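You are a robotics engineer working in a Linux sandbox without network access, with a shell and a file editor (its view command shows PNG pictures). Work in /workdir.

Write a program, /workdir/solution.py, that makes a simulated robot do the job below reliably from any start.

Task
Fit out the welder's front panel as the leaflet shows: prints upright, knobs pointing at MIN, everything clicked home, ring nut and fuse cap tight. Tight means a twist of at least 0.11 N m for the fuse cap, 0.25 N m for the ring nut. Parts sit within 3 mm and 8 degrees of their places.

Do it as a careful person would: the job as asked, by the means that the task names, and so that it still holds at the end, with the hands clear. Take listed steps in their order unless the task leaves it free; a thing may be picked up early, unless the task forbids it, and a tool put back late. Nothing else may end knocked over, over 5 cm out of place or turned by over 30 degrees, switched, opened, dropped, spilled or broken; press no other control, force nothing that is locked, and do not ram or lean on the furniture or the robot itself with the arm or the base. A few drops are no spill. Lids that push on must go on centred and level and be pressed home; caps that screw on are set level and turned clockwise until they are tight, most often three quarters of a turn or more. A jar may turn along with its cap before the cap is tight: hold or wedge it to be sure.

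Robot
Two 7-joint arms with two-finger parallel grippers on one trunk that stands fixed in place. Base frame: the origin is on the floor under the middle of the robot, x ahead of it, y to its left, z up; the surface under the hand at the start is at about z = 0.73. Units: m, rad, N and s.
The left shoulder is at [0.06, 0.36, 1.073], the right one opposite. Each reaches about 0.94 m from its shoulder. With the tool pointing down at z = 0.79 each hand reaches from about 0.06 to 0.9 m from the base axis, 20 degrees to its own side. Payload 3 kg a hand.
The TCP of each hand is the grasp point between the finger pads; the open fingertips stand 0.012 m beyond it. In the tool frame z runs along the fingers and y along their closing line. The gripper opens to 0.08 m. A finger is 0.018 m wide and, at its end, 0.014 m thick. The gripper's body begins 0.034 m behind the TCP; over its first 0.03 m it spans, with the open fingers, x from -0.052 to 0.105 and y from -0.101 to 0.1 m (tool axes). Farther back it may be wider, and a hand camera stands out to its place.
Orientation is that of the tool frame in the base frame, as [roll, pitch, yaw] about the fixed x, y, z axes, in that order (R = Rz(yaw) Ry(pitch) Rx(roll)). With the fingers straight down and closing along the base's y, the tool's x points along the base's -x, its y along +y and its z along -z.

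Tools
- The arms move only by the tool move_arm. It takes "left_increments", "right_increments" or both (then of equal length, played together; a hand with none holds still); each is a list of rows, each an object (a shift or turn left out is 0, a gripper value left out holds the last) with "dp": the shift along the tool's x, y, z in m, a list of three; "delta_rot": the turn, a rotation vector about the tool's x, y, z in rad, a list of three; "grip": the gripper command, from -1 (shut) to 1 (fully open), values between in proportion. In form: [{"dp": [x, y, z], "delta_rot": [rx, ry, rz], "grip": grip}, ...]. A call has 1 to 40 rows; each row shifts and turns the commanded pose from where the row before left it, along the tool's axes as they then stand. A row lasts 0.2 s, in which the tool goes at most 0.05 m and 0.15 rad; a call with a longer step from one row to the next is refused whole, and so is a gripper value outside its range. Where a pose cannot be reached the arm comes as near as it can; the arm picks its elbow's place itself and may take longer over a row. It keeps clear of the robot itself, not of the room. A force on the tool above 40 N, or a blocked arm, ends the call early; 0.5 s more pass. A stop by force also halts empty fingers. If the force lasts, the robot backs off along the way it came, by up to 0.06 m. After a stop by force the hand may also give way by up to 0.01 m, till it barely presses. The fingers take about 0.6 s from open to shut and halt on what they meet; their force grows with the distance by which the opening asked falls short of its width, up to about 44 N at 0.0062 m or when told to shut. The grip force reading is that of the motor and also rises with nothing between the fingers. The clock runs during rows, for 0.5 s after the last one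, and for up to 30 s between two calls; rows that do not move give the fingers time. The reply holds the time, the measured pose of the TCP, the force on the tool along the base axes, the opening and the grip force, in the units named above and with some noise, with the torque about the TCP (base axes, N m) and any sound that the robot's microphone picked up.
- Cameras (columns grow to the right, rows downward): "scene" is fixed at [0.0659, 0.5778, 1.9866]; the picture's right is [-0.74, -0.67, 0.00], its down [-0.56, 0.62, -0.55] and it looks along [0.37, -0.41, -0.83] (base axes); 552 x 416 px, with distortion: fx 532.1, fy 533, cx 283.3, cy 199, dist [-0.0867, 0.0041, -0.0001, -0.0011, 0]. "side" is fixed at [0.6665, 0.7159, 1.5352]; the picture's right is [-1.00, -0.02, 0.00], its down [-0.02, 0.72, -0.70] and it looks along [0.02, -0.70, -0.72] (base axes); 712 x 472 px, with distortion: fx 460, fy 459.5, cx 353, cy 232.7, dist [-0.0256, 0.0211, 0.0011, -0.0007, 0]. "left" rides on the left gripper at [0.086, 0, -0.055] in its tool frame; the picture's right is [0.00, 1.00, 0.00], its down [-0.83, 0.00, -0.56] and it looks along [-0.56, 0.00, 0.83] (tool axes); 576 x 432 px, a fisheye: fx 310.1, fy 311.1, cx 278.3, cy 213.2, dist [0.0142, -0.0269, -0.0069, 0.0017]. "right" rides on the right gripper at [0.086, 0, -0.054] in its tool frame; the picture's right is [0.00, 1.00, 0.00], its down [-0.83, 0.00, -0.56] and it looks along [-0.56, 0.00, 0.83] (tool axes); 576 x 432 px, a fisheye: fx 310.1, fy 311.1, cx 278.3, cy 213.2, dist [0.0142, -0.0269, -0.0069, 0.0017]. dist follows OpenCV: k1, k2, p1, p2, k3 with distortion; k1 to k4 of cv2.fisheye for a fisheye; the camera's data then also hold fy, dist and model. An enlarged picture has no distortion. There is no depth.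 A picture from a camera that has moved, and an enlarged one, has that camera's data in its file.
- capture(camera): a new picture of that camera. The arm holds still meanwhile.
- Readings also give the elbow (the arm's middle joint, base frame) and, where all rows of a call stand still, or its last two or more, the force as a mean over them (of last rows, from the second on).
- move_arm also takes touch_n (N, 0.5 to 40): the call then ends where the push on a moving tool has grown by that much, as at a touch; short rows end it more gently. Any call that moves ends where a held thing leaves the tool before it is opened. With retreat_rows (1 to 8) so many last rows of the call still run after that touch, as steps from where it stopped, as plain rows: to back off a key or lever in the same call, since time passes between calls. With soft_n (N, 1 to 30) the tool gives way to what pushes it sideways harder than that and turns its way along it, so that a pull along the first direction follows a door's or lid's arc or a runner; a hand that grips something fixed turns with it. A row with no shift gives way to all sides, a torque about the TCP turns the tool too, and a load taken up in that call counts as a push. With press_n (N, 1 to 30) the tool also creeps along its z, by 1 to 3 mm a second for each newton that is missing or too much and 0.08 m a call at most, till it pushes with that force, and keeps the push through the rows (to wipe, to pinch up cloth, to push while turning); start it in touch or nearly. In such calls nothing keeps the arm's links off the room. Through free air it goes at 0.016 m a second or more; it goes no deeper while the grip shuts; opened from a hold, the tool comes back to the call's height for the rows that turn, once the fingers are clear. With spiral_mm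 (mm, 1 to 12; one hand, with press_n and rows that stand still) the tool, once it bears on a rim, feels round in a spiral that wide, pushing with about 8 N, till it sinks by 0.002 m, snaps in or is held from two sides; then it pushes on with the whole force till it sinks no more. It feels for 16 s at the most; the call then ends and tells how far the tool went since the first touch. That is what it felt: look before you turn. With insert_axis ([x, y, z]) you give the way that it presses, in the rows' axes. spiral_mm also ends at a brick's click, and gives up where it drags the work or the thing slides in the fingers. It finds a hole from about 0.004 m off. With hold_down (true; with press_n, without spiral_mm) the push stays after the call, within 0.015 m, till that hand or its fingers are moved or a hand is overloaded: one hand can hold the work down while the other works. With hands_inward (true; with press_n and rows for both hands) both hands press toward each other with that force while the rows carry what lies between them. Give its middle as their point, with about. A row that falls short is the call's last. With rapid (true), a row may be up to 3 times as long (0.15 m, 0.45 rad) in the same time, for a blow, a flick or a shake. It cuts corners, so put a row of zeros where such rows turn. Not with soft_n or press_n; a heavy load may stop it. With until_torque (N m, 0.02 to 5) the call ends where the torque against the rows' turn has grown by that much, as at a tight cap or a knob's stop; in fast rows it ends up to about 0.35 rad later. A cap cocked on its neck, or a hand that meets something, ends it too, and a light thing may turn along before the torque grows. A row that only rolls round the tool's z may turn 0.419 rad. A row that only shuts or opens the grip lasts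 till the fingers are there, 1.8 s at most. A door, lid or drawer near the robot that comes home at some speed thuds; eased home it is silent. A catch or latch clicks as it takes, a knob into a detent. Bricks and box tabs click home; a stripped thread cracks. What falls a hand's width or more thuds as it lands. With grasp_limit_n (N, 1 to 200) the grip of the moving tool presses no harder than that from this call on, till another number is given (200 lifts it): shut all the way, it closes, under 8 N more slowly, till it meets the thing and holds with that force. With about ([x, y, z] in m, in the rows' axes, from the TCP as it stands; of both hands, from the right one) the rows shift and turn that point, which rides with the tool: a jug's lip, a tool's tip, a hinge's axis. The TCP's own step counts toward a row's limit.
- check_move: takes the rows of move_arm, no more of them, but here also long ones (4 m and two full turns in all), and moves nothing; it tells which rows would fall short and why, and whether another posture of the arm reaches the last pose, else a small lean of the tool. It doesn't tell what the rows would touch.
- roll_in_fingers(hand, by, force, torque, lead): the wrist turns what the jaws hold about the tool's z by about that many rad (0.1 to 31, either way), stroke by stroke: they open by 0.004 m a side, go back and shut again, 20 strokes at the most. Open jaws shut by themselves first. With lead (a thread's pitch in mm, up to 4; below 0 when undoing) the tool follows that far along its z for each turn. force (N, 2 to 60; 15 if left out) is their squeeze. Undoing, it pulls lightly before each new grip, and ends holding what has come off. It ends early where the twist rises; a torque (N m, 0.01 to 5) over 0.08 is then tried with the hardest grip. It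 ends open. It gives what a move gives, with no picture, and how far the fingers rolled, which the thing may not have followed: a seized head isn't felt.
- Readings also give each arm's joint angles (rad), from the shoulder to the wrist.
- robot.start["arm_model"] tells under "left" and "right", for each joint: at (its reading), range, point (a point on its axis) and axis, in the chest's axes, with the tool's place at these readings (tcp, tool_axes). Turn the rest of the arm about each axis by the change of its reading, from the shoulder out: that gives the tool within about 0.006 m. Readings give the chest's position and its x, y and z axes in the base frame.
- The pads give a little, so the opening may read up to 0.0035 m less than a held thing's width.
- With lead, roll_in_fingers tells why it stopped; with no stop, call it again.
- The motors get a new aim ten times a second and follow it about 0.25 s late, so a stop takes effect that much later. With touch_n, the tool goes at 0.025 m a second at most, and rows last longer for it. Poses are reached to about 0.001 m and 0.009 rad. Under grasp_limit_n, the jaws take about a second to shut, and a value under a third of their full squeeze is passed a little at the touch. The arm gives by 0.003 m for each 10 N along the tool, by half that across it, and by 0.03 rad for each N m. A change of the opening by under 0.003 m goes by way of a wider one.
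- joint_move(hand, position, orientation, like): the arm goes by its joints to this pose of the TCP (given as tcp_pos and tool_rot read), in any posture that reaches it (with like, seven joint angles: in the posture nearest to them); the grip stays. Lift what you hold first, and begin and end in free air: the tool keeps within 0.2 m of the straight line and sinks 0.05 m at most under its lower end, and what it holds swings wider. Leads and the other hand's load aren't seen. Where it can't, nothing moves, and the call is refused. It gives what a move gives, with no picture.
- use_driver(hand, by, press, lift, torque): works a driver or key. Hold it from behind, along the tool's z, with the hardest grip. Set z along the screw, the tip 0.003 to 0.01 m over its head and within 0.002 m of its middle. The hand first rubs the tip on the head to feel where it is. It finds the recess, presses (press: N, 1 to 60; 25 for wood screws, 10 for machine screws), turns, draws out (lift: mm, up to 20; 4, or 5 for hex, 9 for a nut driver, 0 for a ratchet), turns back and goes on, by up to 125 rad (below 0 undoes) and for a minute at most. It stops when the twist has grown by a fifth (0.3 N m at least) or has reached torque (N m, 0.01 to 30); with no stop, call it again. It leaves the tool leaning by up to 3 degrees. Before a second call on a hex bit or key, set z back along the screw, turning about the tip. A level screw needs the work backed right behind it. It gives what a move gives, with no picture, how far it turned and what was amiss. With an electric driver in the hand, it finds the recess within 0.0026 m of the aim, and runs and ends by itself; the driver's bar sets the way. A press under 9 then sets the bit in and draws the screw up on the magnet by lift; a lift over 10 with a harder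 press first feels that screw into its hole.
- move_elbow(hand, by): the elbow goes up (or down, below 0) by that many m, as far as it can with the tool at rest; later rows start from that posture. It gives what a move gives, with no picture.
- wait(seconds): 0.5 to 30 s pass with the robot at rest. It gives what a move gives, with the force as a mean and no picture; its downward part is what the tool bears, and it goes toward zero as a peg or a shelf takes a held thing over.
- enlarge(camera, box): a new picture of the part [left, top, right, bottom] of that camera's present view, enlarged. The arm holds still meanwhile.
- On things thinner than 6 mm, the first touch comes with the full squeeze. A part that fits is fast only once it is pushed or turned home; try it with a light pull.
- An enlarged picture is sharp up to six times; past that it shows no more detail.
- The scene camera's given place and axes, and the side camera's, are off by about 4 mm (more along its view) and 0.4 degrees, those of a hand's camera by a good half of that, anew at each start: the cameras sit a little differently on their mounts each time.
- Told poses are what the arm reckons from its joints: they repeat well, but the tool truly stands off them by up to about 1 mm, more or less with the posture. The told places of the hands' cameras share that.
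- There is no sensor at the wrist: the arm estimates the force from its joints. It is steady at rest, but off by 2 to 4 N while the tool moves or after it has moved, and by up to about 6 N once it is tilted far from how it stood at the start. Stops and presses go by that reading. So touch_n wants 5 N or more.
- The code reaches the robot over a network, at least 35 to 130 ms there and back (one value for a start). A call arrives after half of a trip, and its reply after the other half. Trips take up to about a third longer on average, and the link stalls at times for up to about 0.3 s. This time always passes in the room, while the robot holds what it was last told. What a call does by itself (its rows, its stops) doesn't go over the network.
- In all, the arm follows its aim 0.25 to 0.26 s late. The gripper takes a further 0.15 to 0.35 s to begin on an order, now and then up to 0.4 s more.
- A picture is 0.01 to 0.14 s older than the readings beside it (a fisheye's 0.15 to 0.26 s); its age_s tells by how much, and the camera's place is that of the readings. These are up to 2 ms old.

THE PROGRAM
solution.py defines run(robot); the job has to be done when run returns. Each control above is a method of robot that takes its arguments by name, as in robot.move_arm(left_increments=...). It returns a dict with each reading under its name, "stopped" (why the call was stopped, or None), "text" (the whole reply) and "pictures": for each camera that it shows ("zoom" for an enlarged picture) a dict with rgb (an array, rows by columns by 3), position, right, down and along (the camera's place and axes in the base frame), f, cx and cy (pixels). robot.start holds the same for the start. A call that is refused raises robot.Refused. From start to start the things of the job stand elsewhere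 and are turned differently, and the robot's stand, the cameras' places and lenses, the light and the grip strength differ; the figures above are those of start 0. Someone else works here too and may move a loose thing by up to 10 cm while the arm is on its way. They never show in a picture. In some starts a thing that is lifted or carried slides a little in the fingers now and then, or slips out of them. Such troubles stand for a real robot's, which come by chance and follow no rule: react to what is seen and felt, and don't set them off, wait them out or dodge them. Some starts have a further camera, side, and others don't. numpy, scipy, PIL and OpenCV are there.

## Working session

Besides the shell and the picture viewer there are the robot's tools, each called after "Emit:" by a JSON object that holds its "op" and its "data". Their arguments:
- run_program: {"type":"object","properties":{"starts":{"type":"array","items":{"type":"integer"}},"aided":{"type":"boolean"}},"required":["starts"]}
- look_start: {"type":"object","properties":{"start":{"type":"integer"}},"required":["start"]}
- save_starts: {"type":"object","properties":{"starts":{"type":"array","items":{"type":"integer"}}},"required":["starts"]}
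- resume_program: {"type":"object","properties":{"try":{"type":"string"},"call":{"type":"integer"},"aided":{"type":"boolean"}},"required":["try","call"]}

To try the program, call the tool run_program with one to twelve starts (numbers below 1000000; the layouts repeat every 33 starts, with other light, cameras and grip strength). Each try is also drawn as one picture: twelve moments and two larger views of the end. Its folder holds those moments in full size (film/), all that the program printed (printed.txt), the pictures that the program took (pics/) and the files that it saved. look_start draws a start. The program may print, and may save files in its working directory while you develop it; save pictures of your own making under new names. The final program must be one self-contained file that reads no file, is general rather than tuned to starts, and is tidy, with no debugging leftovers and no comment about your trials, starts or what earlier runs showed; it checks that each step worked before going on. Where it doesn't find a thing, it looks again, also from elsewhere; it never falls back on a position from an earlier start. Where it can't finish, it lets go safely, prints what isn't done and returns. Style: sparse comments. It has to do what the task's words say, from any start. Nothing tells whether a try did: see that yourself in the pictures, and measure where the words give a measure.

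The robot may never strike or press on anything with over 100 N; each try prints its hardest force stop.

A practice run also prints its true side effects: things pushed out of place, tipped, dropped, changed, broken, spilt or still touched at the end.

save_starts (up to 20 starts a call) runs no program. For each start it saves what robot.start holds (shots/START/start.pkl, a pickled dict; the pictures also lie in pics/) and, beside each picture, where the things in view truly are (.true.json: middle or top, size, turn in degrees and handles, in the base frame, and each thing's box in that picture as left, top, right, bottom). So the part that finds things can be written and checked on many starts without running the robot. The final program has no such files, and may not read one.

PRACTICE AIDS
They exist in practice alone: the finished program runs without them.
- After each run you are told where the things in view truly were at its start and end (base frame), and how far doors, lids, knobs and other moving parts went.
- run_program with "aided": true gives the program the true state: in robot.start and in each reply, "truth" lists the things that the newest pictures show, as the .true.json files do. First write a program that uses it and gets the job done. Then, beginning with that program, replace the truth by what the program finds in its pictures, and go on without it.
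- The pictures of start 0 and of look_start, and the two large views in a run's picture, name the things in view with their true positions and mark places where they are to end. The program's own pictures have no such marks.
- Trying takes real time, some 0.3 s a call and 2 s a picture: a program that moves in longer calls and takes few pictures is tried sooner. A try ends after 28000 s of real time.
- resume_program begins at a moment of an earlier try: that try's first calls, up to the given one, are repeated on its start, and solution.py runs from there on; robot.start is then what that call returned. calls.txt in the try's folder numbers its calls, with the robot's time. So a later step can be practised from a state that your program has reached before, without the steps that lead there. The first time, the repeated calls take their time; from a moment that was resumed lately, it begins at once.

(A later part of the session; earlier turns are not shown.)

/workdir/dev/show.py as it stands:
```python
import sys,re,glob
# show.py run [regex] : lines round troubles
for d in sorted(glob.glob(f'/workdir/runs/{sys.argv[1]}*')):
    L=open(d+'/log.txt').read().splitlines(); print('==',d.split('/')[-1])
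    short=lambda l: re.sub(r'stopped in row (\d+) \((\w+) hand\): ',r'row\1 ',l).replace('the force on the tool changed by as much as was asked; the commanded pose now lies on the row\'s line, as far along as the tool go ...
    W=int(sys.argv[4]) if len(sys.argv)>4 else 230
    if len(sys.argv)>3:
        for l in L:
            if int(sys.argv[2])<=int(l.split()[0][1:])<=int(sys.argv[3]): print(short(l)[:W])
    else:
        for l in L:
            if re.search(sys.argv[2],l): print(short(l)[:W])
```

```bash
cd /workdir; cat src/g_job.py
```

```text
# ---------------------------------------------------------------- the job

TRAVEL_Z = 0.865
HOVER = 0.045


def at_least(pose, z):
    return raised(pose, max(0, z - pose[2, 3]))


def way_up(pose):
    """The steepest way out for fingers that stand beside a part."""
    return unit(np.array([0, 0, 1]) - pose[2, 1] * pose[:3, 1])


class Job:
    def __init__(self, robot):
        self.robot = robot
        self.arms = {name: Arm(robot, name) for name in HANDS}
        self.parts = leaflet_steps()
        self.connector = next(part for part in self.parts if part.name == "torch connector")
        self.guesses, self.failures = [], []
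        self.first_views, self.bench, self.panel, self.panels = None, None, None, None

    def room(self, without=None):
        return Room(self.bench, [part for part in self.parts if part is not without and part.pose is not None])

    # ------------------------------------------------------------ moving

    def park(self, arm):
        """Brings the arm to rest above its side of the bench; returns whether it had to move."""
        rest = frame((0.48, SIDE[arm.name] * 0.36, 1.2), DOWN)
        if arm.near(rest, 0.02, 0.2):
            return False
        high = at_least(arm.pose, 0.96)
        high[:2, 3] = min(high[0, 3], 0.56), np.clip(high[1, 3], -0.36, 0.36)
        for pose in (high, rest):
            if self.bench is None:
                arm.move(at_least(arm.pose, 1.02), at_least(pose, 1.02))
            else:
                self.travel(arm, pose, self.room())
            if arm.pose[2, 3] > 0.94 and arm.swing(rest, ELBOW_UP):
                break
        return True

    def use(self, name):
        """That arm in a good posture, with the other one out of its way."""
        self.park(self.arms[HANDS[1 - HANDS.index(name)]])
        if abs(self.arms[name].joints[2]) > 0.8:
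            self.park(self.arms[name])
        return self.arms[name]

    @staticmethod
    def route(name, start, goal, room):
        """Poses that lead up, across and down to the goal, as clear of everything as can be."""
        def drawn_back(pose):
            return shifted(pose, [min(0, 0.56 - pose[0, 3]), 0, 0])

        best = (np.inf, None)
        for height, detour in itertools.product((TRAVEL_Z, 0.93, 1.03), (False, True)):
            up, over = at_least(start, height), at_least(goal, height)
            way = [up, drawn_back(up), drawn_back(over), over] if detour else [up, over]
            path = np.array(path_through(name, way, 0.02))
            fault = np.maximum(0.03 - room.clearance(name, path, 0.06, 0.014, 0.014), 0).sum()
            fault += 0.05 * np.isinf(strain(name, path)).sum()
            if fault < best[0] - 0.002:
                best = fault, way
            if not fault:
                break
        return [*best[1], goal]

    def travel(self, arm, goal, room, **options):
        wall = self.bench.left if arm.name == "left" else -self.bench.right
        return arm.move(*self.route(arm.name, arm.pose, goal, room), leeway=wall - 0.105, **options)

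    def reachable(self, arm, stops, room):
        """Asks the robot whether the arm can follow the routes through the stops."""
        way = [arm.pose]
        for stop in stops:
            way += self.route(arm.name, way[-1], stop, room)
        path = path_through(arm.name, way, 0.5, 0.6)
        try:
            reply = self.robot.check_move(**{arm.name + "_increments": Arm.rows(path)})
        except self.robot.Refused:
            return True
        log('check', arm.name, reply['text'][:230]) if 'fall short' in reply['text'] else None #DEV
        return "fall short" not in reply["text"]

    # ------------------------------------------------------------ looking

    def wide_view(self, arm):
        return View(self.robot.capture(camera=arm.name)["pictures"][arm.name], arm)

    def zoom(self, arm, point, reach):
        """An enlarged view of what lies within reach of the point."""
        lens = arm.lens
        local = apply(inverse(arm.pose @ arm.mount @ frame(arm.correction[:3], turn(arm.correction[3:]))), point)
        middle = lens_pixels(local, lens["f"], np.array([lens["cx"], lens["cy"]]), lens["dist"])
        size = np.array(lens["rgb"].shape[1::-1])
        half = int(np.clip(lens["f"] * math.atan2(reach, np.linalg.norm(local)), 46, size[1] / 2 - 2))
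        column, row = (int(c) for c in np.clip(middle, half, size - half))
        reply = self.robot.enlarge(camera=arm.name, box=[column - half, row - half, column + half, row + half])
        return View(reply["pictures"]["zoom"], arm)

    def vantages(self, arm, point, distances, count, room):
        """Tool poses from which the camera sees the point well, from different sides."""
        poses, rays, costs = [], [], []
        for heading, slant, distance in itertools.product(np.arange(-150, 181, 30) * DEG,
                                                          np.array([10, 24, 38, 50]) * DEG, distances):
            rays.append(yawed(heading) @ (math.sin(slant), 0, -math.cos(slant)))
            poses.append(arm.looking(point - distance * rays[-1], heading, slant))
            hidden = 1 - self.bench.in_sight(point + disc(0.025, -0.004, 8), point - distance * rays[-1]).mean()
            costs.append(4 * hidden + 8 * (distance - distances[0]) + 0.4 * slant ** 2)
        poses, rays = np.array(poses), np.array(rays)
        costs = costs + 0.5 * strain(arm.name, poses)
        costs[room.clearance(arm.name, poses, 0.08, 0.014, 0.014) < 0.02] = np.inf
        chosen = []
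        while len(chosen) < count and np.isfinite(costs.min()):
            chosen.append(costs.argmin())
            costs += 1.5 * np.exp(-np.square(rays - rays[chosen[-1]]).sum(-1) / 0.4)
            costs[chosen[-1]] = np.inf
        return sorted(poses[chosen], key=lambda pose: attitude(arm.name, pose)[2])

    def views_of(self, arm, point, distances, count, reach=None):
        room, views = self.room(), []
        for pose in self.vantages(arm, point, distances, count, room):
            self.travel(arm, pose, room, pause=2)
            views.append(self.zoom(arm, point, reach) if reach else self.wide_view(arm))
        return views

    def sweep(self):
        """Wide views of the whole bench, lane by lane from the middle outward."""
        views = []
        for name in HANDS:
            arm, stations = self.use(name), [(0.43, 14), (0.56, 24), (0.68, 34)]
            self.park(arm)
            for lane in (0.11, 0.32, 0.53):
                if lane > 0.4:
                    _, _, right, left = mat_extent(mat_seen(views))
                    lane = min(lane, (left if name == "left" else -right) - 0.14)
                    if lane < 0.37:
                        break
                for x, slant in stations:
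                    arm.move(arm.looking((x, SIDE[name] * lane, 1.06), 0, slant * DEG), pause=2)
                    views.append(self.wide_view(arm))
                stations.reverse()
        return views

    def locate_panel(self):
        for _ in range(3):
            self.first_views = self.sweep()
            panel = find_panel(self.first_views)
            if panel is not None:
                self.bench = Bench(self.first_views, panel)
                near = [view for name in HANDS[::-1]
                        for view in self.views_of(self.use(name), panel[:3, 3], (0.25, 0.32), 5, 0.14)]
                self.panel, self.panels = calibrate(near, panel)
            if self.panel is not None:
                log('panel', self.panel[:3, 3], lean_and_yaw(self.panel[:3, :3])[1] / DEG, 'arms', (self.panels['left'] - self.panel)[:3, 3] * 1000, [a.correction * 1000 for a in self.arms.values()]) #DEV
                for view in self.first_views:
                    view.place(view.arm.correction)
                return
        raise Trouble("the panel is not to be seen")

    def survey(self, views):
        """Finds the bench's fixed things and the loose parts."""
        self.bench = Bench(views, self.panel)
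        self.bench.fix(self.parts)
        for view in views:
            earlier = min(self.first_views, key=lambda first: np.linalg.norm(first.position - view.position))
            if earlier is not view and np.linalg.norm(earlier.position - view.position) < 0.01:
                view.earlier = earlier
        self.search(views, ~self.bench.panel if views is self.first_views else self.bench.inside)

    def search(self, views, region):
        """Adds what the views show in the region; what was known of it before counts for less."""
        parts = [part for part in self.parts if not part.mounted]
        for guess in self.guesses:
            if self.bench.height(guess.middle, region):
                guess.credit, guess.views = 0.2 * min(guess.credit, 1), None
        self.guesses += guess_places([part for part in parts if part.shape is not FUSE], views, self.bench, region)
        self.assign()
        log('search', ' '.join(f'{p.name[:2]}{p.name.split()[-1][0]}:' + (describe(p.guess) if p.guess else 'NONE') for p in parts)) #DEV

    def assign(self):
        chosen = share_out([guess for guess in self.guesses if plausible(guess, self.bench)])
        for part in self.parts:
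            if not part.mounted:
                part.guess = chosen.get(part)
                part.pose = part.guess and part.guess.pose

    def forget(self, point, radius):
        self.guesses = [guess for guess in self.guesses if np.linalg.norm((guess.middle - point)[:2]) > radius]

    def nearer_hand(self, point):
        return "left" if point[1] > 0 else "right"

    def inspect(self, part, hand=None):
        """Looks closely at where the part is thought to be, and settles what is there."""
        point, doubtful = part.middle, part.troubles or tilt_of(part.pose) > 0.01 or not part.guess.coloured
        hints = {part: []}
        for guess in sorted(self.guesses, key=lambda guess: -guess.worth):
            if guess.overlaps(part.guess) and guess.worth > 0.15 * part.guess.worth and not guess.part.mounted:
                hints.setdefault(guess.part, []).extend([guess.pose] * (tilt_of(guess.pose) > 0.01))
        for other in self.parts:
            unsure = not (other.mounted or other.guess and other.guess.coloured and other.guess.agreement > 0.45)
            if doubtful and unsure and FUSE not in (part.shape, other.shape):
                hints.setdefault(other, [])
        reach = max(other.shape.radius for other in hints) + LOOK_MARGIN + 0.008
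        arm = self.use(hand or self.nearer_hand(point))
        views = self.views_of(arm, point, (0.21, 0.27, 0.35), 3 if doubtful else 2, reach)
        if not views:
            raise Trouble(f"there is no view of the {part.name}")
        self.forget(point, 0.6 * part.shape.radius)
        found = close_guesses(list(hints), views, point[:2], self.bench, hints)
        self.guesses += found
        self.assign()
        log('inspect', part.name, arm.name, len(views), [g.part.name + ':' + describe(g) for g in sorted(found, key=lambda g: -g.worth)[:3]]) #DEV

    def comb(self, part, xy, loose=True):
        """Searches enlarged views for what the wide ones miss: the fuse, or a part on the panel."""
        views = self.views_of(self.use(self.nearer_hand(xy)), np.r_[xy, BOARD_Z], (0.33, 0.38), 3, 0.14)
        found = [] #DEV
        k = len(self.guesses) #DEV
        if views and part.shape is FUSE:
            self.guesses += fuse_in_board(part, views, xy, self.bench)
            self.guesses += loose_fuse(part, views, xy, 0.14, self.bench) if loose else []
        elif views:
            self.guesses += comb_jig(part, views, self.bench)
        self.assign()
        log('fuse' if part.shape is FUSE else 'comb', xy, [describe(g) for g in sorted(self.guesses[k:], key=lambda g: -g.worth)[:4]]) #DEV

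    def look_around(self, point):
        views = self.views_of(self.use(self.nearer_hand(point)), np.r_[point[:2], TABLE_Z], (0.32, 0.38), 4)
        self.search(views, np.linalg.norm(BENCH.points(0)[..., :2] - point[:2], axis=-1) < 0.16)

    def searches(self, part):
        """Searches ever wider; yields after each step what a guess must be worth to be looked into."""
        yield 12
        if part.shape is FUSE:
            labels, count = ndimage.label(self.bench.boards)
            boards = [BENCH.at(ndimage.center_of_mass(labels == i + 1), 0)[:2] for i in range(count)]
            first = self.panel[:2, 3] if part.last_seen is None else part.last_seen[:2]
            around = sorted(first + corners((-0.17, 0, 0.17), np.arange(-2, 3) * 0.17, (0,))[:, :2],
                            key=lambda xy: np.linalg.norm(xy - first))
            places = [(xy, False) for xy in sorted(boards, key=lambda xy: xy[1])]
            places.insert(len(places) if part.last_seen is None else 0, (first, True))
            for xy, loose in places + [(xy, True) for xy in around[1:] if self.bench.height(xy, self.bench.inside)]:
                self.comb(part, xy, loose)
                yield 12
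        else:
            if part.last_seen is not None:
                self.look_around(part.last_seen)
                yield 12
            self.survey(self.sweep())
            yield 12
            for other in self.parts:
                if other.guess and not (other.mounted or other.guess.coloured or other.guess.views):
                    self.inspect(other)
                    yield 12
            self.comb(part, self.panel[:2, 3])
            yield 12
        yield 0

    def find(self, part):
        """Makes sure of where the part is."""
        for least in self.searches(part):
            for _ in range(4):
                if part.guess is None or part.guess.worth < least or part.guess.views:
                    break
                if part.last_seen is None and part.shape is not FUSE:
                    part.last_seen = part.middle
                plan = next(plans_for(part, self.room(part), self.panels), None) if part.guess.upright else None
                self.inspect(part, plan and plan.hand)
            if part.guess is not None and part.guess.views:
                part.last_seen = part.middle
                return
        raise Trouble(f"the {part.name} is not to be found")

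    # ------------------------------------------------------------ taking and setting down

    def choose(self, part):
        room, refused = self.room(part), []
        for plan in plans_for(part, room, self.panels, self.failures):
            stops = np.array([part.pose @ plan.grip, plan.goal @ plan.hold])
            if any(hand == plan.hand and np.abs(stops - other).max() < 0.3 for hand, other in refused):
                continue
            arm = self.use(plan.hand)
            if self.reachable(arm, stops, room) or self.park(arm) and self.reachable(arm, stops, room):
                log('plan', part.name, plan.hand, 'final' if plan.final else 'stage', f'{plan.cost:.1f} pitch {np.arccos(-plan.hold[2, 2]) / DEG:.0f} at', plan.hold[:3, 3] * 1000, f'w {plan.width * 1000:.0f} open {plan.opening * 1000:.0f} rel {plan.release * 1000:.0f} goal', plan.goal[:3, 3], f'tilt {tilt_of(plan.goal) / DEG:.0f}') #DEV
                return plan
            refused.append((plan.hand, stops))
            if len(refused) > 7:
                break
        return None

    def last_look(self, arm, part):
        """From just above the part: it must still be there, and its pose is made more exact."""
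        guess = part.guess
        view = self.zoom(arm, part.middle, part.shape.radius + LOOK_MARGIN + 0.004)
        *earlier, last = fine_patches([part], [*guess.views, view], part.middle, self.bench)
        alone = refine([last], guess.shape, guess.pose, np.eye(6)[:2], [3 * MM])
        here, there = (agreement([last], guess.shape, pose) for pose in (guess.pose, alone))
        log('last look', describe(Guess(part, guess.shape, guess.pose, [last])), f'bare {last.bare(guess.shape, guess.pose):.2f} there {there:.2f} alone', (alone - guess.pose)[:3, 3] * 1000) #DEV
        if (last.bare(guess.shape, guess.pose) > 0.3 and here < 0.3
                or np.linalg.norm((alone - guess.pose)[:3, 3]) > 3.5 * MM and there > max(here + 0.15, 0.4)):
            raise Trouble(f"the {part.name} has moved")
        if here > 0.5 * guess.agreement:
            freedoms = freedoms_of(guess.shape, guess.pose, guess.upright)
            part.pose = refine([last] * len(earlier) + earlier, guess.shape, guess.pose, freedoms, [0.7 * MM])
        if guess.upright and part.shape.dial:
            part.pose = part.pose @ frame(rotation=yawed(print_turn(part.shape, part.pose, [*guess.views, view])))
            log('turned', describe(Guess(part, guess.shape, part.pose))) #DEV

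    def take(self, arm, part, plan):
        grip = part.pose @ plan.grip
        back = way_up(grip)
        if not self.travel(arm, shifted(grip, HOVER * back), self.room(part), opening=plan.opening, pause=2):
            self.failures.append((arm.name, grip))
            self.park(arm)
            raise Trouble(f"the arm does not get to the {part.name}")
        self.last_look(arm, part)
        grip = part.pose @ plan.grip
        self.failures.append((arm.name, grip))
        arm.settle(shifted(grip, 0.7 * HOVER * back))
        if not arm.ease(grip) or not arm.settle(grip):
            log('blocked', (arm.pose - grip)[:3, 3] * 1000, arm.reply['stopped']) #DEV
            arm.move(shifted(arm.pose, HOVER * back), step=0.01)
            raise Trouble(f"the fingers do not get to the {part.name}")
        arm.shut(15 if part.shape is FUSE else 200)
        log('grip', f'{arm.opening * 1000:.1f} of {plan.width * 1000:.1f}', arm.reply[arm.name + '_force']) #DEV
        least, most = (-4.5 * MM, 2 * MM) if plan.final else (-max(0.35 * plan.width, 4.5 * MM), 9 * MM)
        if not max(plan.width + least, 2.5 * MM) < arm.opening < plan.width + most:
            self.let_go(arm, plan.opening)
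            raise Trouble(f"the fingers missed the {part.name}")
        self.failures.pop()
        self.forget(part.middle, 0.6 * part.shape.radius)
        self.guesses = [guess for guess in self.guesses if guess.part is not part or not guess.views]
        arm.loaded, part.pose, part.guess, part.just_moved = True, None, None, False
        if not self.on_thread(arm, part, plan):
            arm.move(shifted(grip, HOVER * back), step=0.012)
            self.check_held(arm, part)

    def on_thread(self, arm, part, plan):
        """Whether a part that screws on is so far down that it must not be pulled."""
        off = (arm.pose @ inverse(plan.hold) - part.target(self.panels[arm.name]))[:3, 3]
        return bool(part.thread) and np.linalg.norm(off[:2]) < 5 * MM and off[2] < part.entry - part.seat - 4.5 * MM

    def expect(self, part, pose):
        """Notes where a part has just been left."""
        self.guesses += [Guess(other, other.shape, pose) for other in self.parts
                         if other is part or other.twin_of(part) and not other.mounted]
        self.assign()

    def check_held(self, arm, part):
        if arm.reply["stopped"]:
            arm.rest()
        part.last_seen = arm.pose[:3, 3]
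        if arm.opening < 2.5 * MM:
            arm.loaded, target = False, part.target(self.panel)
            if np.linalg.norm((target[:3, 3] - part.last_seen)[:2]) < 0.025:
                self.expect(part, raised(target, part.entry - part.seat))
            raise Trouble(f"the {part.name} slipped out of the fingers")

    def carry(self, arm, part, goal):
        for _ in range(2):
            arrived = self.travel(arm, goal, self.room())
            self.check_held(arm, part)
            if arrived:
                return
        raise Trouble(f"the {part.name} cannot be carried there")

    def let_go(self, arm, opening):
        arm.open(max(opening, arm.opening + 4 * MM))
        arm.loaded = False
        arm.move(shifted(arm.pose, HOVER * way_up(arm.pose)), step=0.012, pause=2)

    def put_down(self, arm, part, plan):
        down = plan.goal @ plan.hold
        self.carry(arm, part, raised(down, 0.025))
        arm.ease(raised(down, 0.3 * MM), 6)
        self.check_held(arm, part)
        pose = arm.pose @ inverse(plan.hold)
        log('put down', (arm.pose - down)[:3, 3] * 1000, arm.reply['stopped']) #DEV
        self.let_go(arm, plan.release)
        part.just_moved = True
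        if tilt_of(pose) < 40 * DEG:
            pose = resting(part.shape, yawed(lean_and_yaw(pose[:3, :3])[1]), pose[:2, 3], TABLE_Z)
        self.expect(part, pose)

    def put_aside(self, arm, part, plan):
        """Frees the hand of a part that could not be brought to its goal."""
        room = self.room()
        try:
            if arm.ease(raised(arm.pose, 0.02), 15) and set_down(plan, part.shape, plan.goal[:3, :3], room,
                                                                 room.free_spots(3)):
                self.put_down(arm, part, plan)
        except (Trouble, self.robot.Refused) as trouble:
            print(trouble)
        if arm.loaded:
            arm.ease(raised(arm.pose, TABLE_Z - arm.pose[2, 3]), 6)
            part.last_seen = arm.pose[:3, 3]
            self.let_go(arm, plan.opening)

    # ------------------------------------------------------------ mounting

    def insert(self, arm, part, plan):
        """Feels the part into its hole."""
        seat, depth = plan.goal @ plan.hold, part.entry - part.seat
        above = raised(seat, self.panels[arm.name][2, 3] + part.entry + 4 * MM - plan.goal[2, 3])
        pressing = {"insert_axis": (-seat[2, :3]).tolist(), "press_n": 25 if part.clicks else 12}
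        if self.on_thread(arm, part, plan):
            arm.send([{}] * 10, **pressing)
            return
        self.carry(arm, part, raised(above, 0.022))
        arm.settle(raised(above, 0.022))
        self.zoom(arm, apply(arm.pose @ inverse(plan.hold), part.shape.middle), part.shape.radius + 0.012) #DEV
        log('in hand', part.name, truth_in_hand(part, arm.pose @ inverse(plan.hold))) #DEV
        # Feeling about in a hole that a loose part has already found would only drag it askew.
        loose = not (part.clicks or part.shape is FUSE)
        for spiral in [{}] * loose + [{"spiral_mm": 3}, {"spiral_mm": 6}]:
            arm.heard = ""
            if arm.ease(above):
                arm.settle(above)
            self.check_held(arm, part)
            arm.send([{}] * 10, **spiral, **pressing)
            why = str(arm.reply['stopped'])[-130:-43] #DEV
            self.check_held(arm, part)
            log('insert', spiral.get('spiral_mm'), (arm.pose - seat)[:3, 3] * 1000, arm.heard, f'{arm.opening * 1000:.1f}', arm.reply[arm.name + '_force'], why) #DEV
            entered = arm.pose[2, 3] - seat[2, 3] < (depth - 4.5 * MM if spiral else 3 * MM)
            if part.clicks and entered and "snap" not in arm.heard:
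                arm.send([{}] * 8, **pressing | {"press_n": 30})
                log('press', (arm.pose - seat)[:3, 3] * 1000, arm.heard) #DEV
            if "snap" in arm.heard or entered and not part.clicks:
                return
            if not arm.ease(raised(arm.pose, above[2, 3] + 3 * MM - arm.pose[2, 3]), 15 if part.thread else 35):
                if part.thread:
                    return
        raise Trouble(f"the {part.name} does not go in")

    def screw(self, arm, part, plan):
        """Turns the part till it is tight. If that fails, or turns the connector along, it is taken off again."""
        lead, travel, torque = part.thread
        seat, rolled, fault = plan.goal @ plan.hold, 0, "does not get tight"
        arm.open(arm.opening + 6 * MM)
        arm.settle(seat)
        for _ in range(4):
            reply = arm.roll(12, lead, torque=torque)
            log('roll', reply['fingers rolled'], reply['stopped'], reply.get('heard'), arm.pose[:3, 3]) #DEV
            rolled += abs(reply["fingers rolled"])
            if tight := "torque" in (reply["stopped"] or ""):
                break
        if tight and rolled > 0.6 * 2 * math.pi * travel / lead:
            self.let_go(arm, 0)
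            if part.shape is not NUT or self.is_straight(arm, self.connector):
                return
            arm.ease(raised(seat, -travel * MM))
            arm.loaded, fault = True, "has turned the connector"
        for _ in range(3):
            if "come off" in (arm.roll(-12, -lead)["stopped"] or ""):
                break
        arm.shut(200)
        self.check_held(arm, part)
        raise Trouble(f"the {part.name} {fault}")

    def is_straight(self, arm, part):
        """Whether the print of a part in its place is upright, seen from where the arm is."""
        pose = part.target(self.panel)
        view = self.zoom(arm, apply(pose, 2 * part.shape.middle), 0.025)
        log('turn', part.name, f'{print_turn(part.shape, pose, [view], 180) / DEG:.0f}', (_truth(part) or {}).get('yaw')) #DEV
        return abs(print_turn(part.shape, pose, [view], 180)) < 6.5 * DEG

    def reject(self, part, fault):
        """Notes that a part in its place has to be taken out and fitted anew."""
        part.mounted = False
        self.bench.fix(self.parts)
        self.expect(part, part.target(self.panel))
        raise Trouble(f"the {part.name} {fault}")

    def press_home(self, arm, part, plan):
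        """Presses on the part's top with the fingertips; returns how far it stands above its seat."""
        rotation = (plan.goal @ plan.hold)[:3, :3]
        edge = (np.clip(-0.09 * rotation[2, 0], -9 * MM, 9 * MM), 0, 12 * MM)
        top = apply(part.target(self.panels[arm.name]), 2 * part.shape.middle)
        touching = frame(top - rotation @ edge, rotation)
        arm.move(raised(touching, 0.02), opening=max(plan.width - 0.024, 0), pause=5)
        arm.ease(raised(touching, -5 * MM), 8)
        high = arm.pose[2, 3] - touching[2, 3]
        log('top', f'{high * 1000:.1f}', arm.reply[arm.name + '_force']) #DEV
        arm.move(raised(touching, HOVER), step=0.012, opening=plan.release, pause=4)
        return high

    def mount(self, arm, part, plan):
        self.insert(arm, part, plan)
        if part.thread:
            self.screw(arm, part, plan)
        else:
            self.let_go(arm, plan.release)
            if not part.clicks and abs(self.press_home(arm, part, plan)) > 2.5 * MM:
                self.reject(part, "is not seated")
            if part.shape.dial and not self.is_straight(arm, part):
                self.reject(part, "is not straight")
        log('mounted', part.name) #DEV
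        part.pose, part.mounted = raised(part.target(self.panel), -part.thread[1] * MM if part.thread else 0), True
        self.bench.fix(self.parts)
        self.assign()

    def recheck_connector(self):
        """Nothing keys the connector, so a mishap with the nut may have turned it."""
        top = apply(self.connector.pose, 2 * self.connector.shape.middle)
        views = self.views_of(self.use(self.nearer_hand(top)), top, (0.21, 0.27), 2, 0.025)
        log('recheck', print_turn(self.connector.shape, self.connector.pose, views, 180) / DEG, (_truth(self.connector) or {}).get('yaw')) #DEV
        if views and abs(print_turn(self.connector.shape, self.connector.pose, views, 180)) > 4.5 * DEG:
            self.reject(self.connector, "has turned")

    def handle(self, part):
        """Takes the part and mounts it, or brings it to where that will be possible."""
        self.find(part)
        if part.shape is NUT and part.troubles and np.linalg.norm((part.pose - self.connector.pose)[:2, 3]) > 0.03:
            self.recheck_connector()
        plan = self.choose(part)
        if plan is None:
            part.guess.views = None
            raise Trouble(f"there is no way to take the {part.name}")
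        arm = self.use(plan.hand)
        try:
            self.take(arm, part, plan)
            (self.mount if plan.final else self.put_down)(arm, part, plan)
        except (Trouble, self.robot.Refused):
            if arm.loaded:
                self.put_aside(arm, part, plan)
            elif part.guess is not None:
                part.guess.views = None
            raise

    def fit_parts(self):
        """Works on the first step that is not done, till all are or one has used up its attempts."""
        while todo := [part for part in self.parts if not part.mounted]:
            todo = [part for part in todo if not hasattr(part, 'skip')] #DEV
            if not todo: return #DEV
            part = todo[0]
            part.attempts += 1
            if part.attempts > 14 or part.troubles > 5: #DEV
                print(f"not done: the {part.name}"); part.skip = True; continue #DEV
            if part.attempts > 14:
                return
            try:
                self.handle(part)
            except (Trouble, self.robot.Refused) as trouble:
                print(trouble)
                part.troubles += 1
                part.troubles += 4 * ("to be found" in str(trouble)) #DEV

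    def run(self):
        try:
            self.locate_panel()
            self.survey(self.first_views)
            self.fit_parts()
        except (Trouble, self.robot.Refused) as trouble:
            print(trouble)
        for arm in self.arms.values():
            self.park(arm)
        missing = [part.name for part in self.parts if not part.mounted]
        print("not done: " + ", ".join(missing) if missing else "the panel is fitted out")


def run(robot):
    robot = Spy(robot) #DEV
    job = Job(robot)
    robot.job = job #DEV
    try: #DEV
        job.run()
    except Exception as e: #DEV
        import traceback; log('CRASH', traceback.format_exc()); _print('CRASH', repr(e)[:200]) #DEV
    finally: #DEV
        robot.finish() #DEV
```

```bash
cd /workdir; cat src/a_core.py; cat runs/030_start231/printed.txt | head -40; grep -n "" runs/030_start231/calls.txt | sed -n 465,476p | cut -c1-400
```

```text
"""Fits out the welder's front panel, following the leaflet's steps."""
import functools
import itertools
import math

import cv2
import numpy as np
from scipy import ndimage
from scipy.optimize import least_squares, linear_sum_assignment, minimize
from scipy.spatial.transform import Rotation

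MM = 0.001
DEG = math.pi / 180
TABLE_Z = 0.73
HANDS = ("left", "right")
DOWN = np.diag([-1.0, 1.0, -1.0])
SHOULDER = {"left": np.array([0.06, 0.36, 1.073]), "right": np.array([0.06, -0.36, 1.073])}
SIDE = {"left": 1, "right": -1}
CAMERA_PITCH = 0.596
ELBOW_UP = [0, -0.45, 0, 2.0, 0, 1.6, 0]


class Trouble(Exception):
    """A step did not work out; the caller may look again and retry."""


# ---------------------------------------------------------------- geometry

def turn(vector):
    return cv2.Rodrigues(np.asarray(vector, float))[0]


def turn_of(matrix):
    return Rotation.from_matrix(matrix).as_rotvec()


def yawed(angle):
    return turn([0, 0, angle])


def frame(position=(0, 0, 0), rotation=np.eye(3)):
    pose = np.eye(4)
    pose[:3, :3], pose[:3, 3] = rotation, position
    return pose


def inverse(pose):
    return frame(-pose[:3, :3].T @ pose[:3, 3], pose[:3, :3].T)


def apply(pose, points):
    return np.asarray(points) @ pose[:3, :3].T + pose[:3, 3]


def shifted(pose, shift):
    return frame(pose[:3, 3] + shift, pose[:3, :3])


def raised(pose, height):
    return shifted(pose, [0, 0, height])


def unit(vectors):
    return vectors / (np.linalg.norm(vectors, axis=-1, keepdims=True) + 1e-12)


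def wrap(angle):
    return (angle + math.pi) % (2 * math.pi) - math.pi


def tilt_of(pose):
    return math.acos(np.clip(pose[2, 2], -1, 1))


def lean_and_yaw(rotation):
    """Splits a rotation into a lean (rotation vector) that follows a turn about the vertical."""
    axis = np.array([-rotation[1, 2], rotation[0, 2], 0.0])
    size = np.linalg.norm(axis)
    lean = axis / size * math.atan2(size, rotation[2, 2]) if size > 1e-9 else np.zeros(3)
    flat = turn(-lean) @ rotation
    return lean, math.atan2(flat[1, 0], flat[0, 0])


# ---------------------------------------------------------------- arms

def attitude(name, pose):
    """The tool's lean and yaw, the yaw counted so that it never passes through the wrist's stop."""
    lean, yaw = lean_and_yaw(pose[:3, :3] @ DOWN)
    ahead = pose[:3, 3] - SHOULDER[name]
    centre = math.atan2(ahead[1], ahead[0]) - SIDE[name] * 45 * DEG
    return np.array([lean[0], lean[1], centre + wrap(yaw - centre)])


def path_through(name, poses, step, swing=0.14):
    path = [poses[0]]
    for a, b in zip(poses, poses[1:]):
        start = attitude(name, a)
        change = attitude(name, b) - start
        shift = b[:3, 3] - a[:3, 3]
        angle = np.linalg.norm(change[:2]) + abs(change[2])
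        count = math.ceil(max(np.linalg.norm(shift) / step, angle / swing) - 1e-6)
        for share in np.arange(1, count + 1) / max(count, 1):
            x, y, yaw = start + share * change
            path.append(frame(a[:3, 3] + share * shift, turn([x, y, 0]) @ yawed(yaw) @ DOWN))
    return path


class Arm:
    def __init__(self, robot, name):
        self.robot, self.name = robot, name
        self.reply = robot.start
        self.lens = robot.start["pictures"][name]
        self.mount = inverse(self.pose) @ camera_frame(self.lens)
        self.correction = np.zeros(6)
        self.mat_tones, self.heard, self.loaded = [], "", False

    @property
    def pose(self):
        rotation = Rotation.from_euler("xyz", self.reply[self.name + "_tool_rot"]).as_matrix()
        return frame(self.reply[self.name + "_tcp_pos"], rotation)

    @property
    def opening(self):
        return self.reply[self.name + "_opening"]

    @property
    def joints(self):
        return np.array(self.reply[self.name + "_joint angles"])

    @property
    def elbow_out(self):
        return SIDE[self.name] * self.reply[self.name + "_elbow"][1]

    def swing(self, pose, posture):
        """Goes there by the joints; returns whether it got there."""
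        orientation = Rotation.from_matrix(pose[:3, :3]).as_euler("xyz").tolist()
        try:
            self.reply = self.robot.joint_move(hand=self.name, position=pose[:3, 3].tolist(),
                                               orientation=orientation, like=list(map(float, posture)))
        except self.robot.Refused:
            return False
        return self.near(pose, 0.02, 0.2)

    def swivel(self):
        """The joints' motion that leaves the tool at rest, and how far that takes the elbow outward."""
        model, link, twists = self.robot.start["arm_model"][self.name], np.eye(4), []
        for axis, point, angle in zip(np.array(model["axis"]), np.array(model["point"]), self.joints - model["at"]):
            twists.append(np.r_[link[:3, :3] @ axis, np.cross(apply(link, point), link[:3, :3] @ axis)])
            link = link @ frame(point, turn(axis * angle)) @ frame(-point)
        motion = np.linalg.svd(np.transpose(twists))[2][-1]
        spin = motion[:3] @ np.array(twists)[:3, :3]
        return motion, SIDE[self.name] * np.cross(spin, self.reply[self.name + "_elbow"] - SHOULDER[self.name])[1]

    def tuck(self):
        """The elbow drifts as the tool moves; this brings it back in."""
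        for _ in range(4):
            excess = self.elbow_out - SIDE[self.name] * Posture(self.name, self.pose[None]).elbow[0, 1]
            if excess < 0.012:
                break
            motion, outward = self.swivel()
            self.swing(self.pose, self.joints - motion * np.clip((excess + 0.01) / outward, -0.7, 0.7))
            self.rest()

    @staticmethod
    def rows(path):
        steps = [inverse(a) @ b for a, b in zip(path, path[1:])]
        return [{"dp": s[:3, 3].round(7).tolist(), "delta_rot": turn_of(s[:3, :3]).round(7).tolist()} for s in steps]

    def send(self, rows, **options):
        self.reply = self.robot.move_arm(**{self.name + "_increments": rows}, **options)
        self.heard += str(self.reply.get("heard") or "")
        return self.reply

    def move(self, *poses, step=0.04, opening=None, pause=0, leeway=np.inf, **options):
        """Goes through the poses and stands still for some rows; returns whether the last pose was reached.

        leeway: how far out the elbow may go."""
        path = path_through(self.name, [self.pose, *poses], step)
        path += path[-1:] * max(pause, len(path) == 1)
        rows = self.rows(path)
        if opening is not None:
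            rows[len(rows) // 3]["grip"] = grip_for(opening)
        elbows = SIDE[self.name] * Posture(self.name, np.array(path)).elbow[:, 1]
        drifts = [0.09 * np.linalg.norm(row["delta_rot"]) + 0.2 * np.linalg.norm(row["dp"]) for row in rows]
        done = 0
        while done < len(rows):
            ahead = elbows[done + 1:] + max(self.elbow_out - elbows[done], 0) + np.cumsum(drifts[done:])
            count = int(np.clip(np.argmax(np.r_[ahead, np.inf] >= leeway), 3, 40))
            if self.send(rows[done:done + count], **options)["stopped"]:
                return False
            done += count
            if self.elbow_out > leeway - 0.045:
                self.tuck()
        return self.near(poses[-1], 8 * MM, 0.06)

    def ease(self, pose, force=10):
        """Goes there slowly and stops at a touch; returns whether it got there."""
        self.move(pose, step=0.005, touch_n=force)
        return self.near(pose, 2 * MM, 0.03)

    def rest(self):
        self.send([{}])

    def near(self, pose, distance, angle):
        off = inverse(self.pose) @ pose
        return np.linalg.norm(off[:3, 3]) < distance and np.linalg.norm(turn_of(off[:3, :3])) < angle

    def settle(self, pose):
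        for _ in range(2):
            if self.near(pose, 0.45 * MM, 0.006):
                break
            self.move(pose)
        return self.near(pose, 2.2 * MM, 0.03)

    def open(self, width):
        self.send([{"grip": grip_for(width)}])

    def shut(self, force):
        self.send([{"grip": -1}], grasp_limit_n=force)

    def roll(self, angle, lead, **options):
        self.reply = self.robot.roll_in_fingers(hand=self.name, by=angle, force=30, lead=lead, **options)
        return self.reply

    def looking(self, position, heading, slant):
        """The tool pose that puts the camera there, slanted from the vertical toward the heading."""
        rotation = yawed(heading) @ turn([0, CAMERA_PITCH - slant, 0]) @ DOWN
        return frame(np.asarray(position) - rotation @ self.mount[:3, 3], rotation)


def grip_for(width):
    return float(min(1.0, width / 0.04 - 1))


def camera_frame(picture):
    axes = np.column_stack([picture["right"], picture["down"], picture["along"]])
    left, _, right = np.linalg.svd(axes)
    return frame(picture["position"], left @ right)
the volt meter has moved
the insulating bush is not seated
the panel is fitted out
elbow -0.483 wall -0.630 j4 2.72 calls 614 clock 1212 real 1850
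465:465 904.5 s move_arm
466:466 904.5 s enlarge
467:467 906.1 s move_arm
468:468 906.9 s move_arm
469:469 907.6 s move_arm
470:470 917.2 s move_arm
471:471 918.0 s move_arm
472:472 919.4 s move_arm
473:473 921.2 s move_arm
474:474 924.5 s move_arm
475:475 926.2 s move_arm
476:476 928.4 s move_arm
```

```bash
cd /workdir; python3 dev/show.py 030_start258 'blocked|power|!!' | head -20
```

```text
== 030_start258
#69 inspect volt meter left 2 [volt meter:93/96/w6722 e-0.7,-1.1 y-0.5, power rocker:70/80/w53 FAR@0.913,0.266 y75.7, voltage knob:62/74/w1 FAR@0.914,0.264 T0/18]
#157 inspect power rocker left 2 [power rocker:83/93/w3573 e-0.6,-0.8 y0.6, voltage knob:63/89/w16 FAR@0.783,0.102 T7/18]
#158 plan power rocker left stage 4.9 pitch 0 at [0.0 12.0 26.0] w 25 open 32 rel 37 goal [0.426 0 0.73] tilt 0
#163 blocked [1.8 -0.2 4.3] row7 touch
#164 !! the fingers do not get to the power rocker
#170 inspect power rocker left 3 [power rocker:73/73/w2331 e-0.6,-0.6 y0.5, voltage knob:58/75/w14 FAR@0.783,0.101 T8/18, voltage knob:58/75/w14 FAR@0.783,0.101 T7/18]
#171 plan power rocker left stage 5.2 pitch 5 at [-0.0 -8.0 28.0] w 25 open 39 rel 37 goal [0.426 0 0.73] tilt 0
#191 inspect power rocker right 3 [power rocker:93/90/w4468 e0.0,0.6 y0.6, voltage knob:63/71/w7 FAR@0.426,0.002 T0/18, fuse cap:34/34/w0 FAR@0.425,-0.002 T18/0]
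#194 plan power rocker right final 0.3 pitch 0 at [0.0 0.0 30.2] w 25 open 37 rel 37 goal [0.726 -0.1696 0.7536] tilt 0
#207 in hand power rocker [[0.069 -0.7555 0.6504], tilt, 1, yaw, -91]
#214 mounted power rocker
#247 !! the overheat lens has moved
#657 !! the panel is fitted out
```

```bash
cd /workdir; grep -l "passed its limit" runs/02[3-9]_*/log.txt runs/030_*/log.txt | wc -l; grep "passed its limit" runs/02[3-9]_*/log.txt runs/030_*/log.txt | cut -c1-220; ls -d runs/02[3-9]_* runs/030_* | wc -l; cat dev/spy.py
```

```text
2
runs/027_start168/log.txt:#233   . move_arm None stopped in row 3 (left hand): the force on the tool passed its limit at 46 N (the readings are from after the stop); the commanded pose is now the measured one [[0.729, -0
runs/030_start231/log.txt:#471 insert 3 [-0.5 1.3 -3.2]  5.4 [0.9, -0.1, 0.9]  the force on the tool passed its limit at 40 N (the readings are from after the stop);
57


# ---- development only
import time as _time, pickle as _pickle
DEBUG = {}
TRUTH = {}
_LOG = []
_T0 = _time.time()
_SPY = []
_print = print
np.set_printoptions(precision=4, suppress=True, linewidth=200)
def _fmt(a):
    if isinstance(a, np.ndarray): return '[' + ' '.join(f'{x:.1f}' if np.abs(a).max() > 1.3 or a.size > 3 or np.abs(a).max() < .3 and 0 else f'{x:.4g}' for x in np.round(a.ravel(), 4)) + ']'
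    if isinstance(a, (list, tuple)): return '[' + ', '.join(map(_fmt, a)) + ']'
    if isinstance(a, float): return f'{a:.4g}'
    return str(a)
def log(*a):
    _LOG.append(f'#{_SPY[0].n if _SPY else 0} ' + ' '.join(map(_fmt, a)))
    try: open('log.txt', 'a').write(_LOG[-1] + '\n') if _SPY else None
    except Exception: pass
def print(*a, **k):
    log('!!', *a); _print(*a, **k)
def _truth(part):
    return TRUTH.get('panel fuse' if part.name == 'fuse' else part.name)
def describe(g):
    t = _truth(g.part); s = f'{g.agreement * 100:.0f}/{g.colour * 100:.0f}/w{g.worth:.0f}'
    tl = tilt_of(g.pose) / DEG
    m = apply(g.pose, g.part.shape.middle)
    if t is None: return s + f'@{m[0]:.3f},{m[1]:.3f}' + (f',T{tl:.0f}' if tl > .5 else '')
    e = (m - t['centre']) * 1000
    s += f' e{e[0]:.1f},{e[1]:.1f}' + (f',z{e[2]:.1f}' if abs(e[2]) > 1 else '') if np.linalg.norm(e) < 20 else f' FAR@{m[0]:.3f},{m[1]:.3f}'
    if tl > .5 or t['tilt']: s += f" T{tl:.0f}/{t['tilt']}"
    elif g.shape.turned: s += f" y{wrap(lean_and_yaw(g.pose[:3, :3])[1] - t['yaw'] * DEG) / DEG:.1f}"
    return s
def truth_in_hand(part, pose):
    t = _truth(part)
    if t is None: return ''
    return (np.array(t['centre']) - apply(pose, part.shape.middle)) * 1000, 'tilt', t['tilt'], 'yaw', t['yaw']
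class Spy:
    def __init__(s, robot):
        s.r, s.n, s.start, s.Refused, s.pics = robot, 0, robot.start, robot.Refused, []
        s.elbow = s.j4 = 0; s.joints = []; _SPY.append(s); s.take(robot.start); s.last = robot.start
    def take(s, r):
        for t in r.get('truth') or []: TRUTH[t['name']] = t
    def __getattr__(s, name):
        f = getattr(s.r, name)
        def call(**k):
            r = f(**k); s.n += 1
            if name in ('capture', 'enlarge'):
                s.take(r); h = k['camera']
                if h in HANDS:
                    a = s.job.arms[h]
                    s.pics.append(dict(n=s.n, hand=h, kind=name, pose=a.pose, opening=a.opening, correction=a.correction.copy(), tones=list(a.mat_tones)[-40:], truth={t['name']: t for t in r.get('truth') or []}))
            elif name != 'check_move':
                s.last = r
                if 'right_elbow' in r:
                    s.joints.append((s.n, r['left_joint angles'], r['right_joint angles'], r['right_elbow'], [r[h + k] for h in HANDS for k in ('_tcp_pos', '_tool_rot')])); s.elbow = min(s.elbow, r['right_elbow'][1]); s.j4 = max(s.j4, r['right_joint angles'][3], r['left_joint angles'][3])
                if name in ('joint_move', 'move_elbow'): log('  .', name, k['hand'], np.round(r[k['hand'] + '_joint angles'], 2).tolist())
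                if r.get('heard') and 'spiral_mm' not in k or r['stopped'] and 'spiral_mm' not in k and name == 'move_arm': log('  .', name, r.get('heard'), r['stopped'], [np.round(r[h + '_tcp_pos'], 3).tolist() for h in HANDS if h + '_increments' in k])
            return r
        return call
    def finish(s):
        job = s.job
        try:
            _pickle.dump(dict(pics=s.pics, joints=s.joints, panel=job.panel, panels=job.panels, bench={k: (v.astype(np.float16) if k == 'floor' and 0 else v) for k, v in vars(job.bench).items()}), open('data.pkl', 'wb'))
        except Exception as e: _print('dump', e)
        _print(f"elbow {s.elbow:.3f} wall {job.bench.right if job.bench else 0:.3f} j4 {s.j4:.2f} calls {s.n} clock {s.last['clock']:.0f} real {_time.time() - _T0:.0f}")
```

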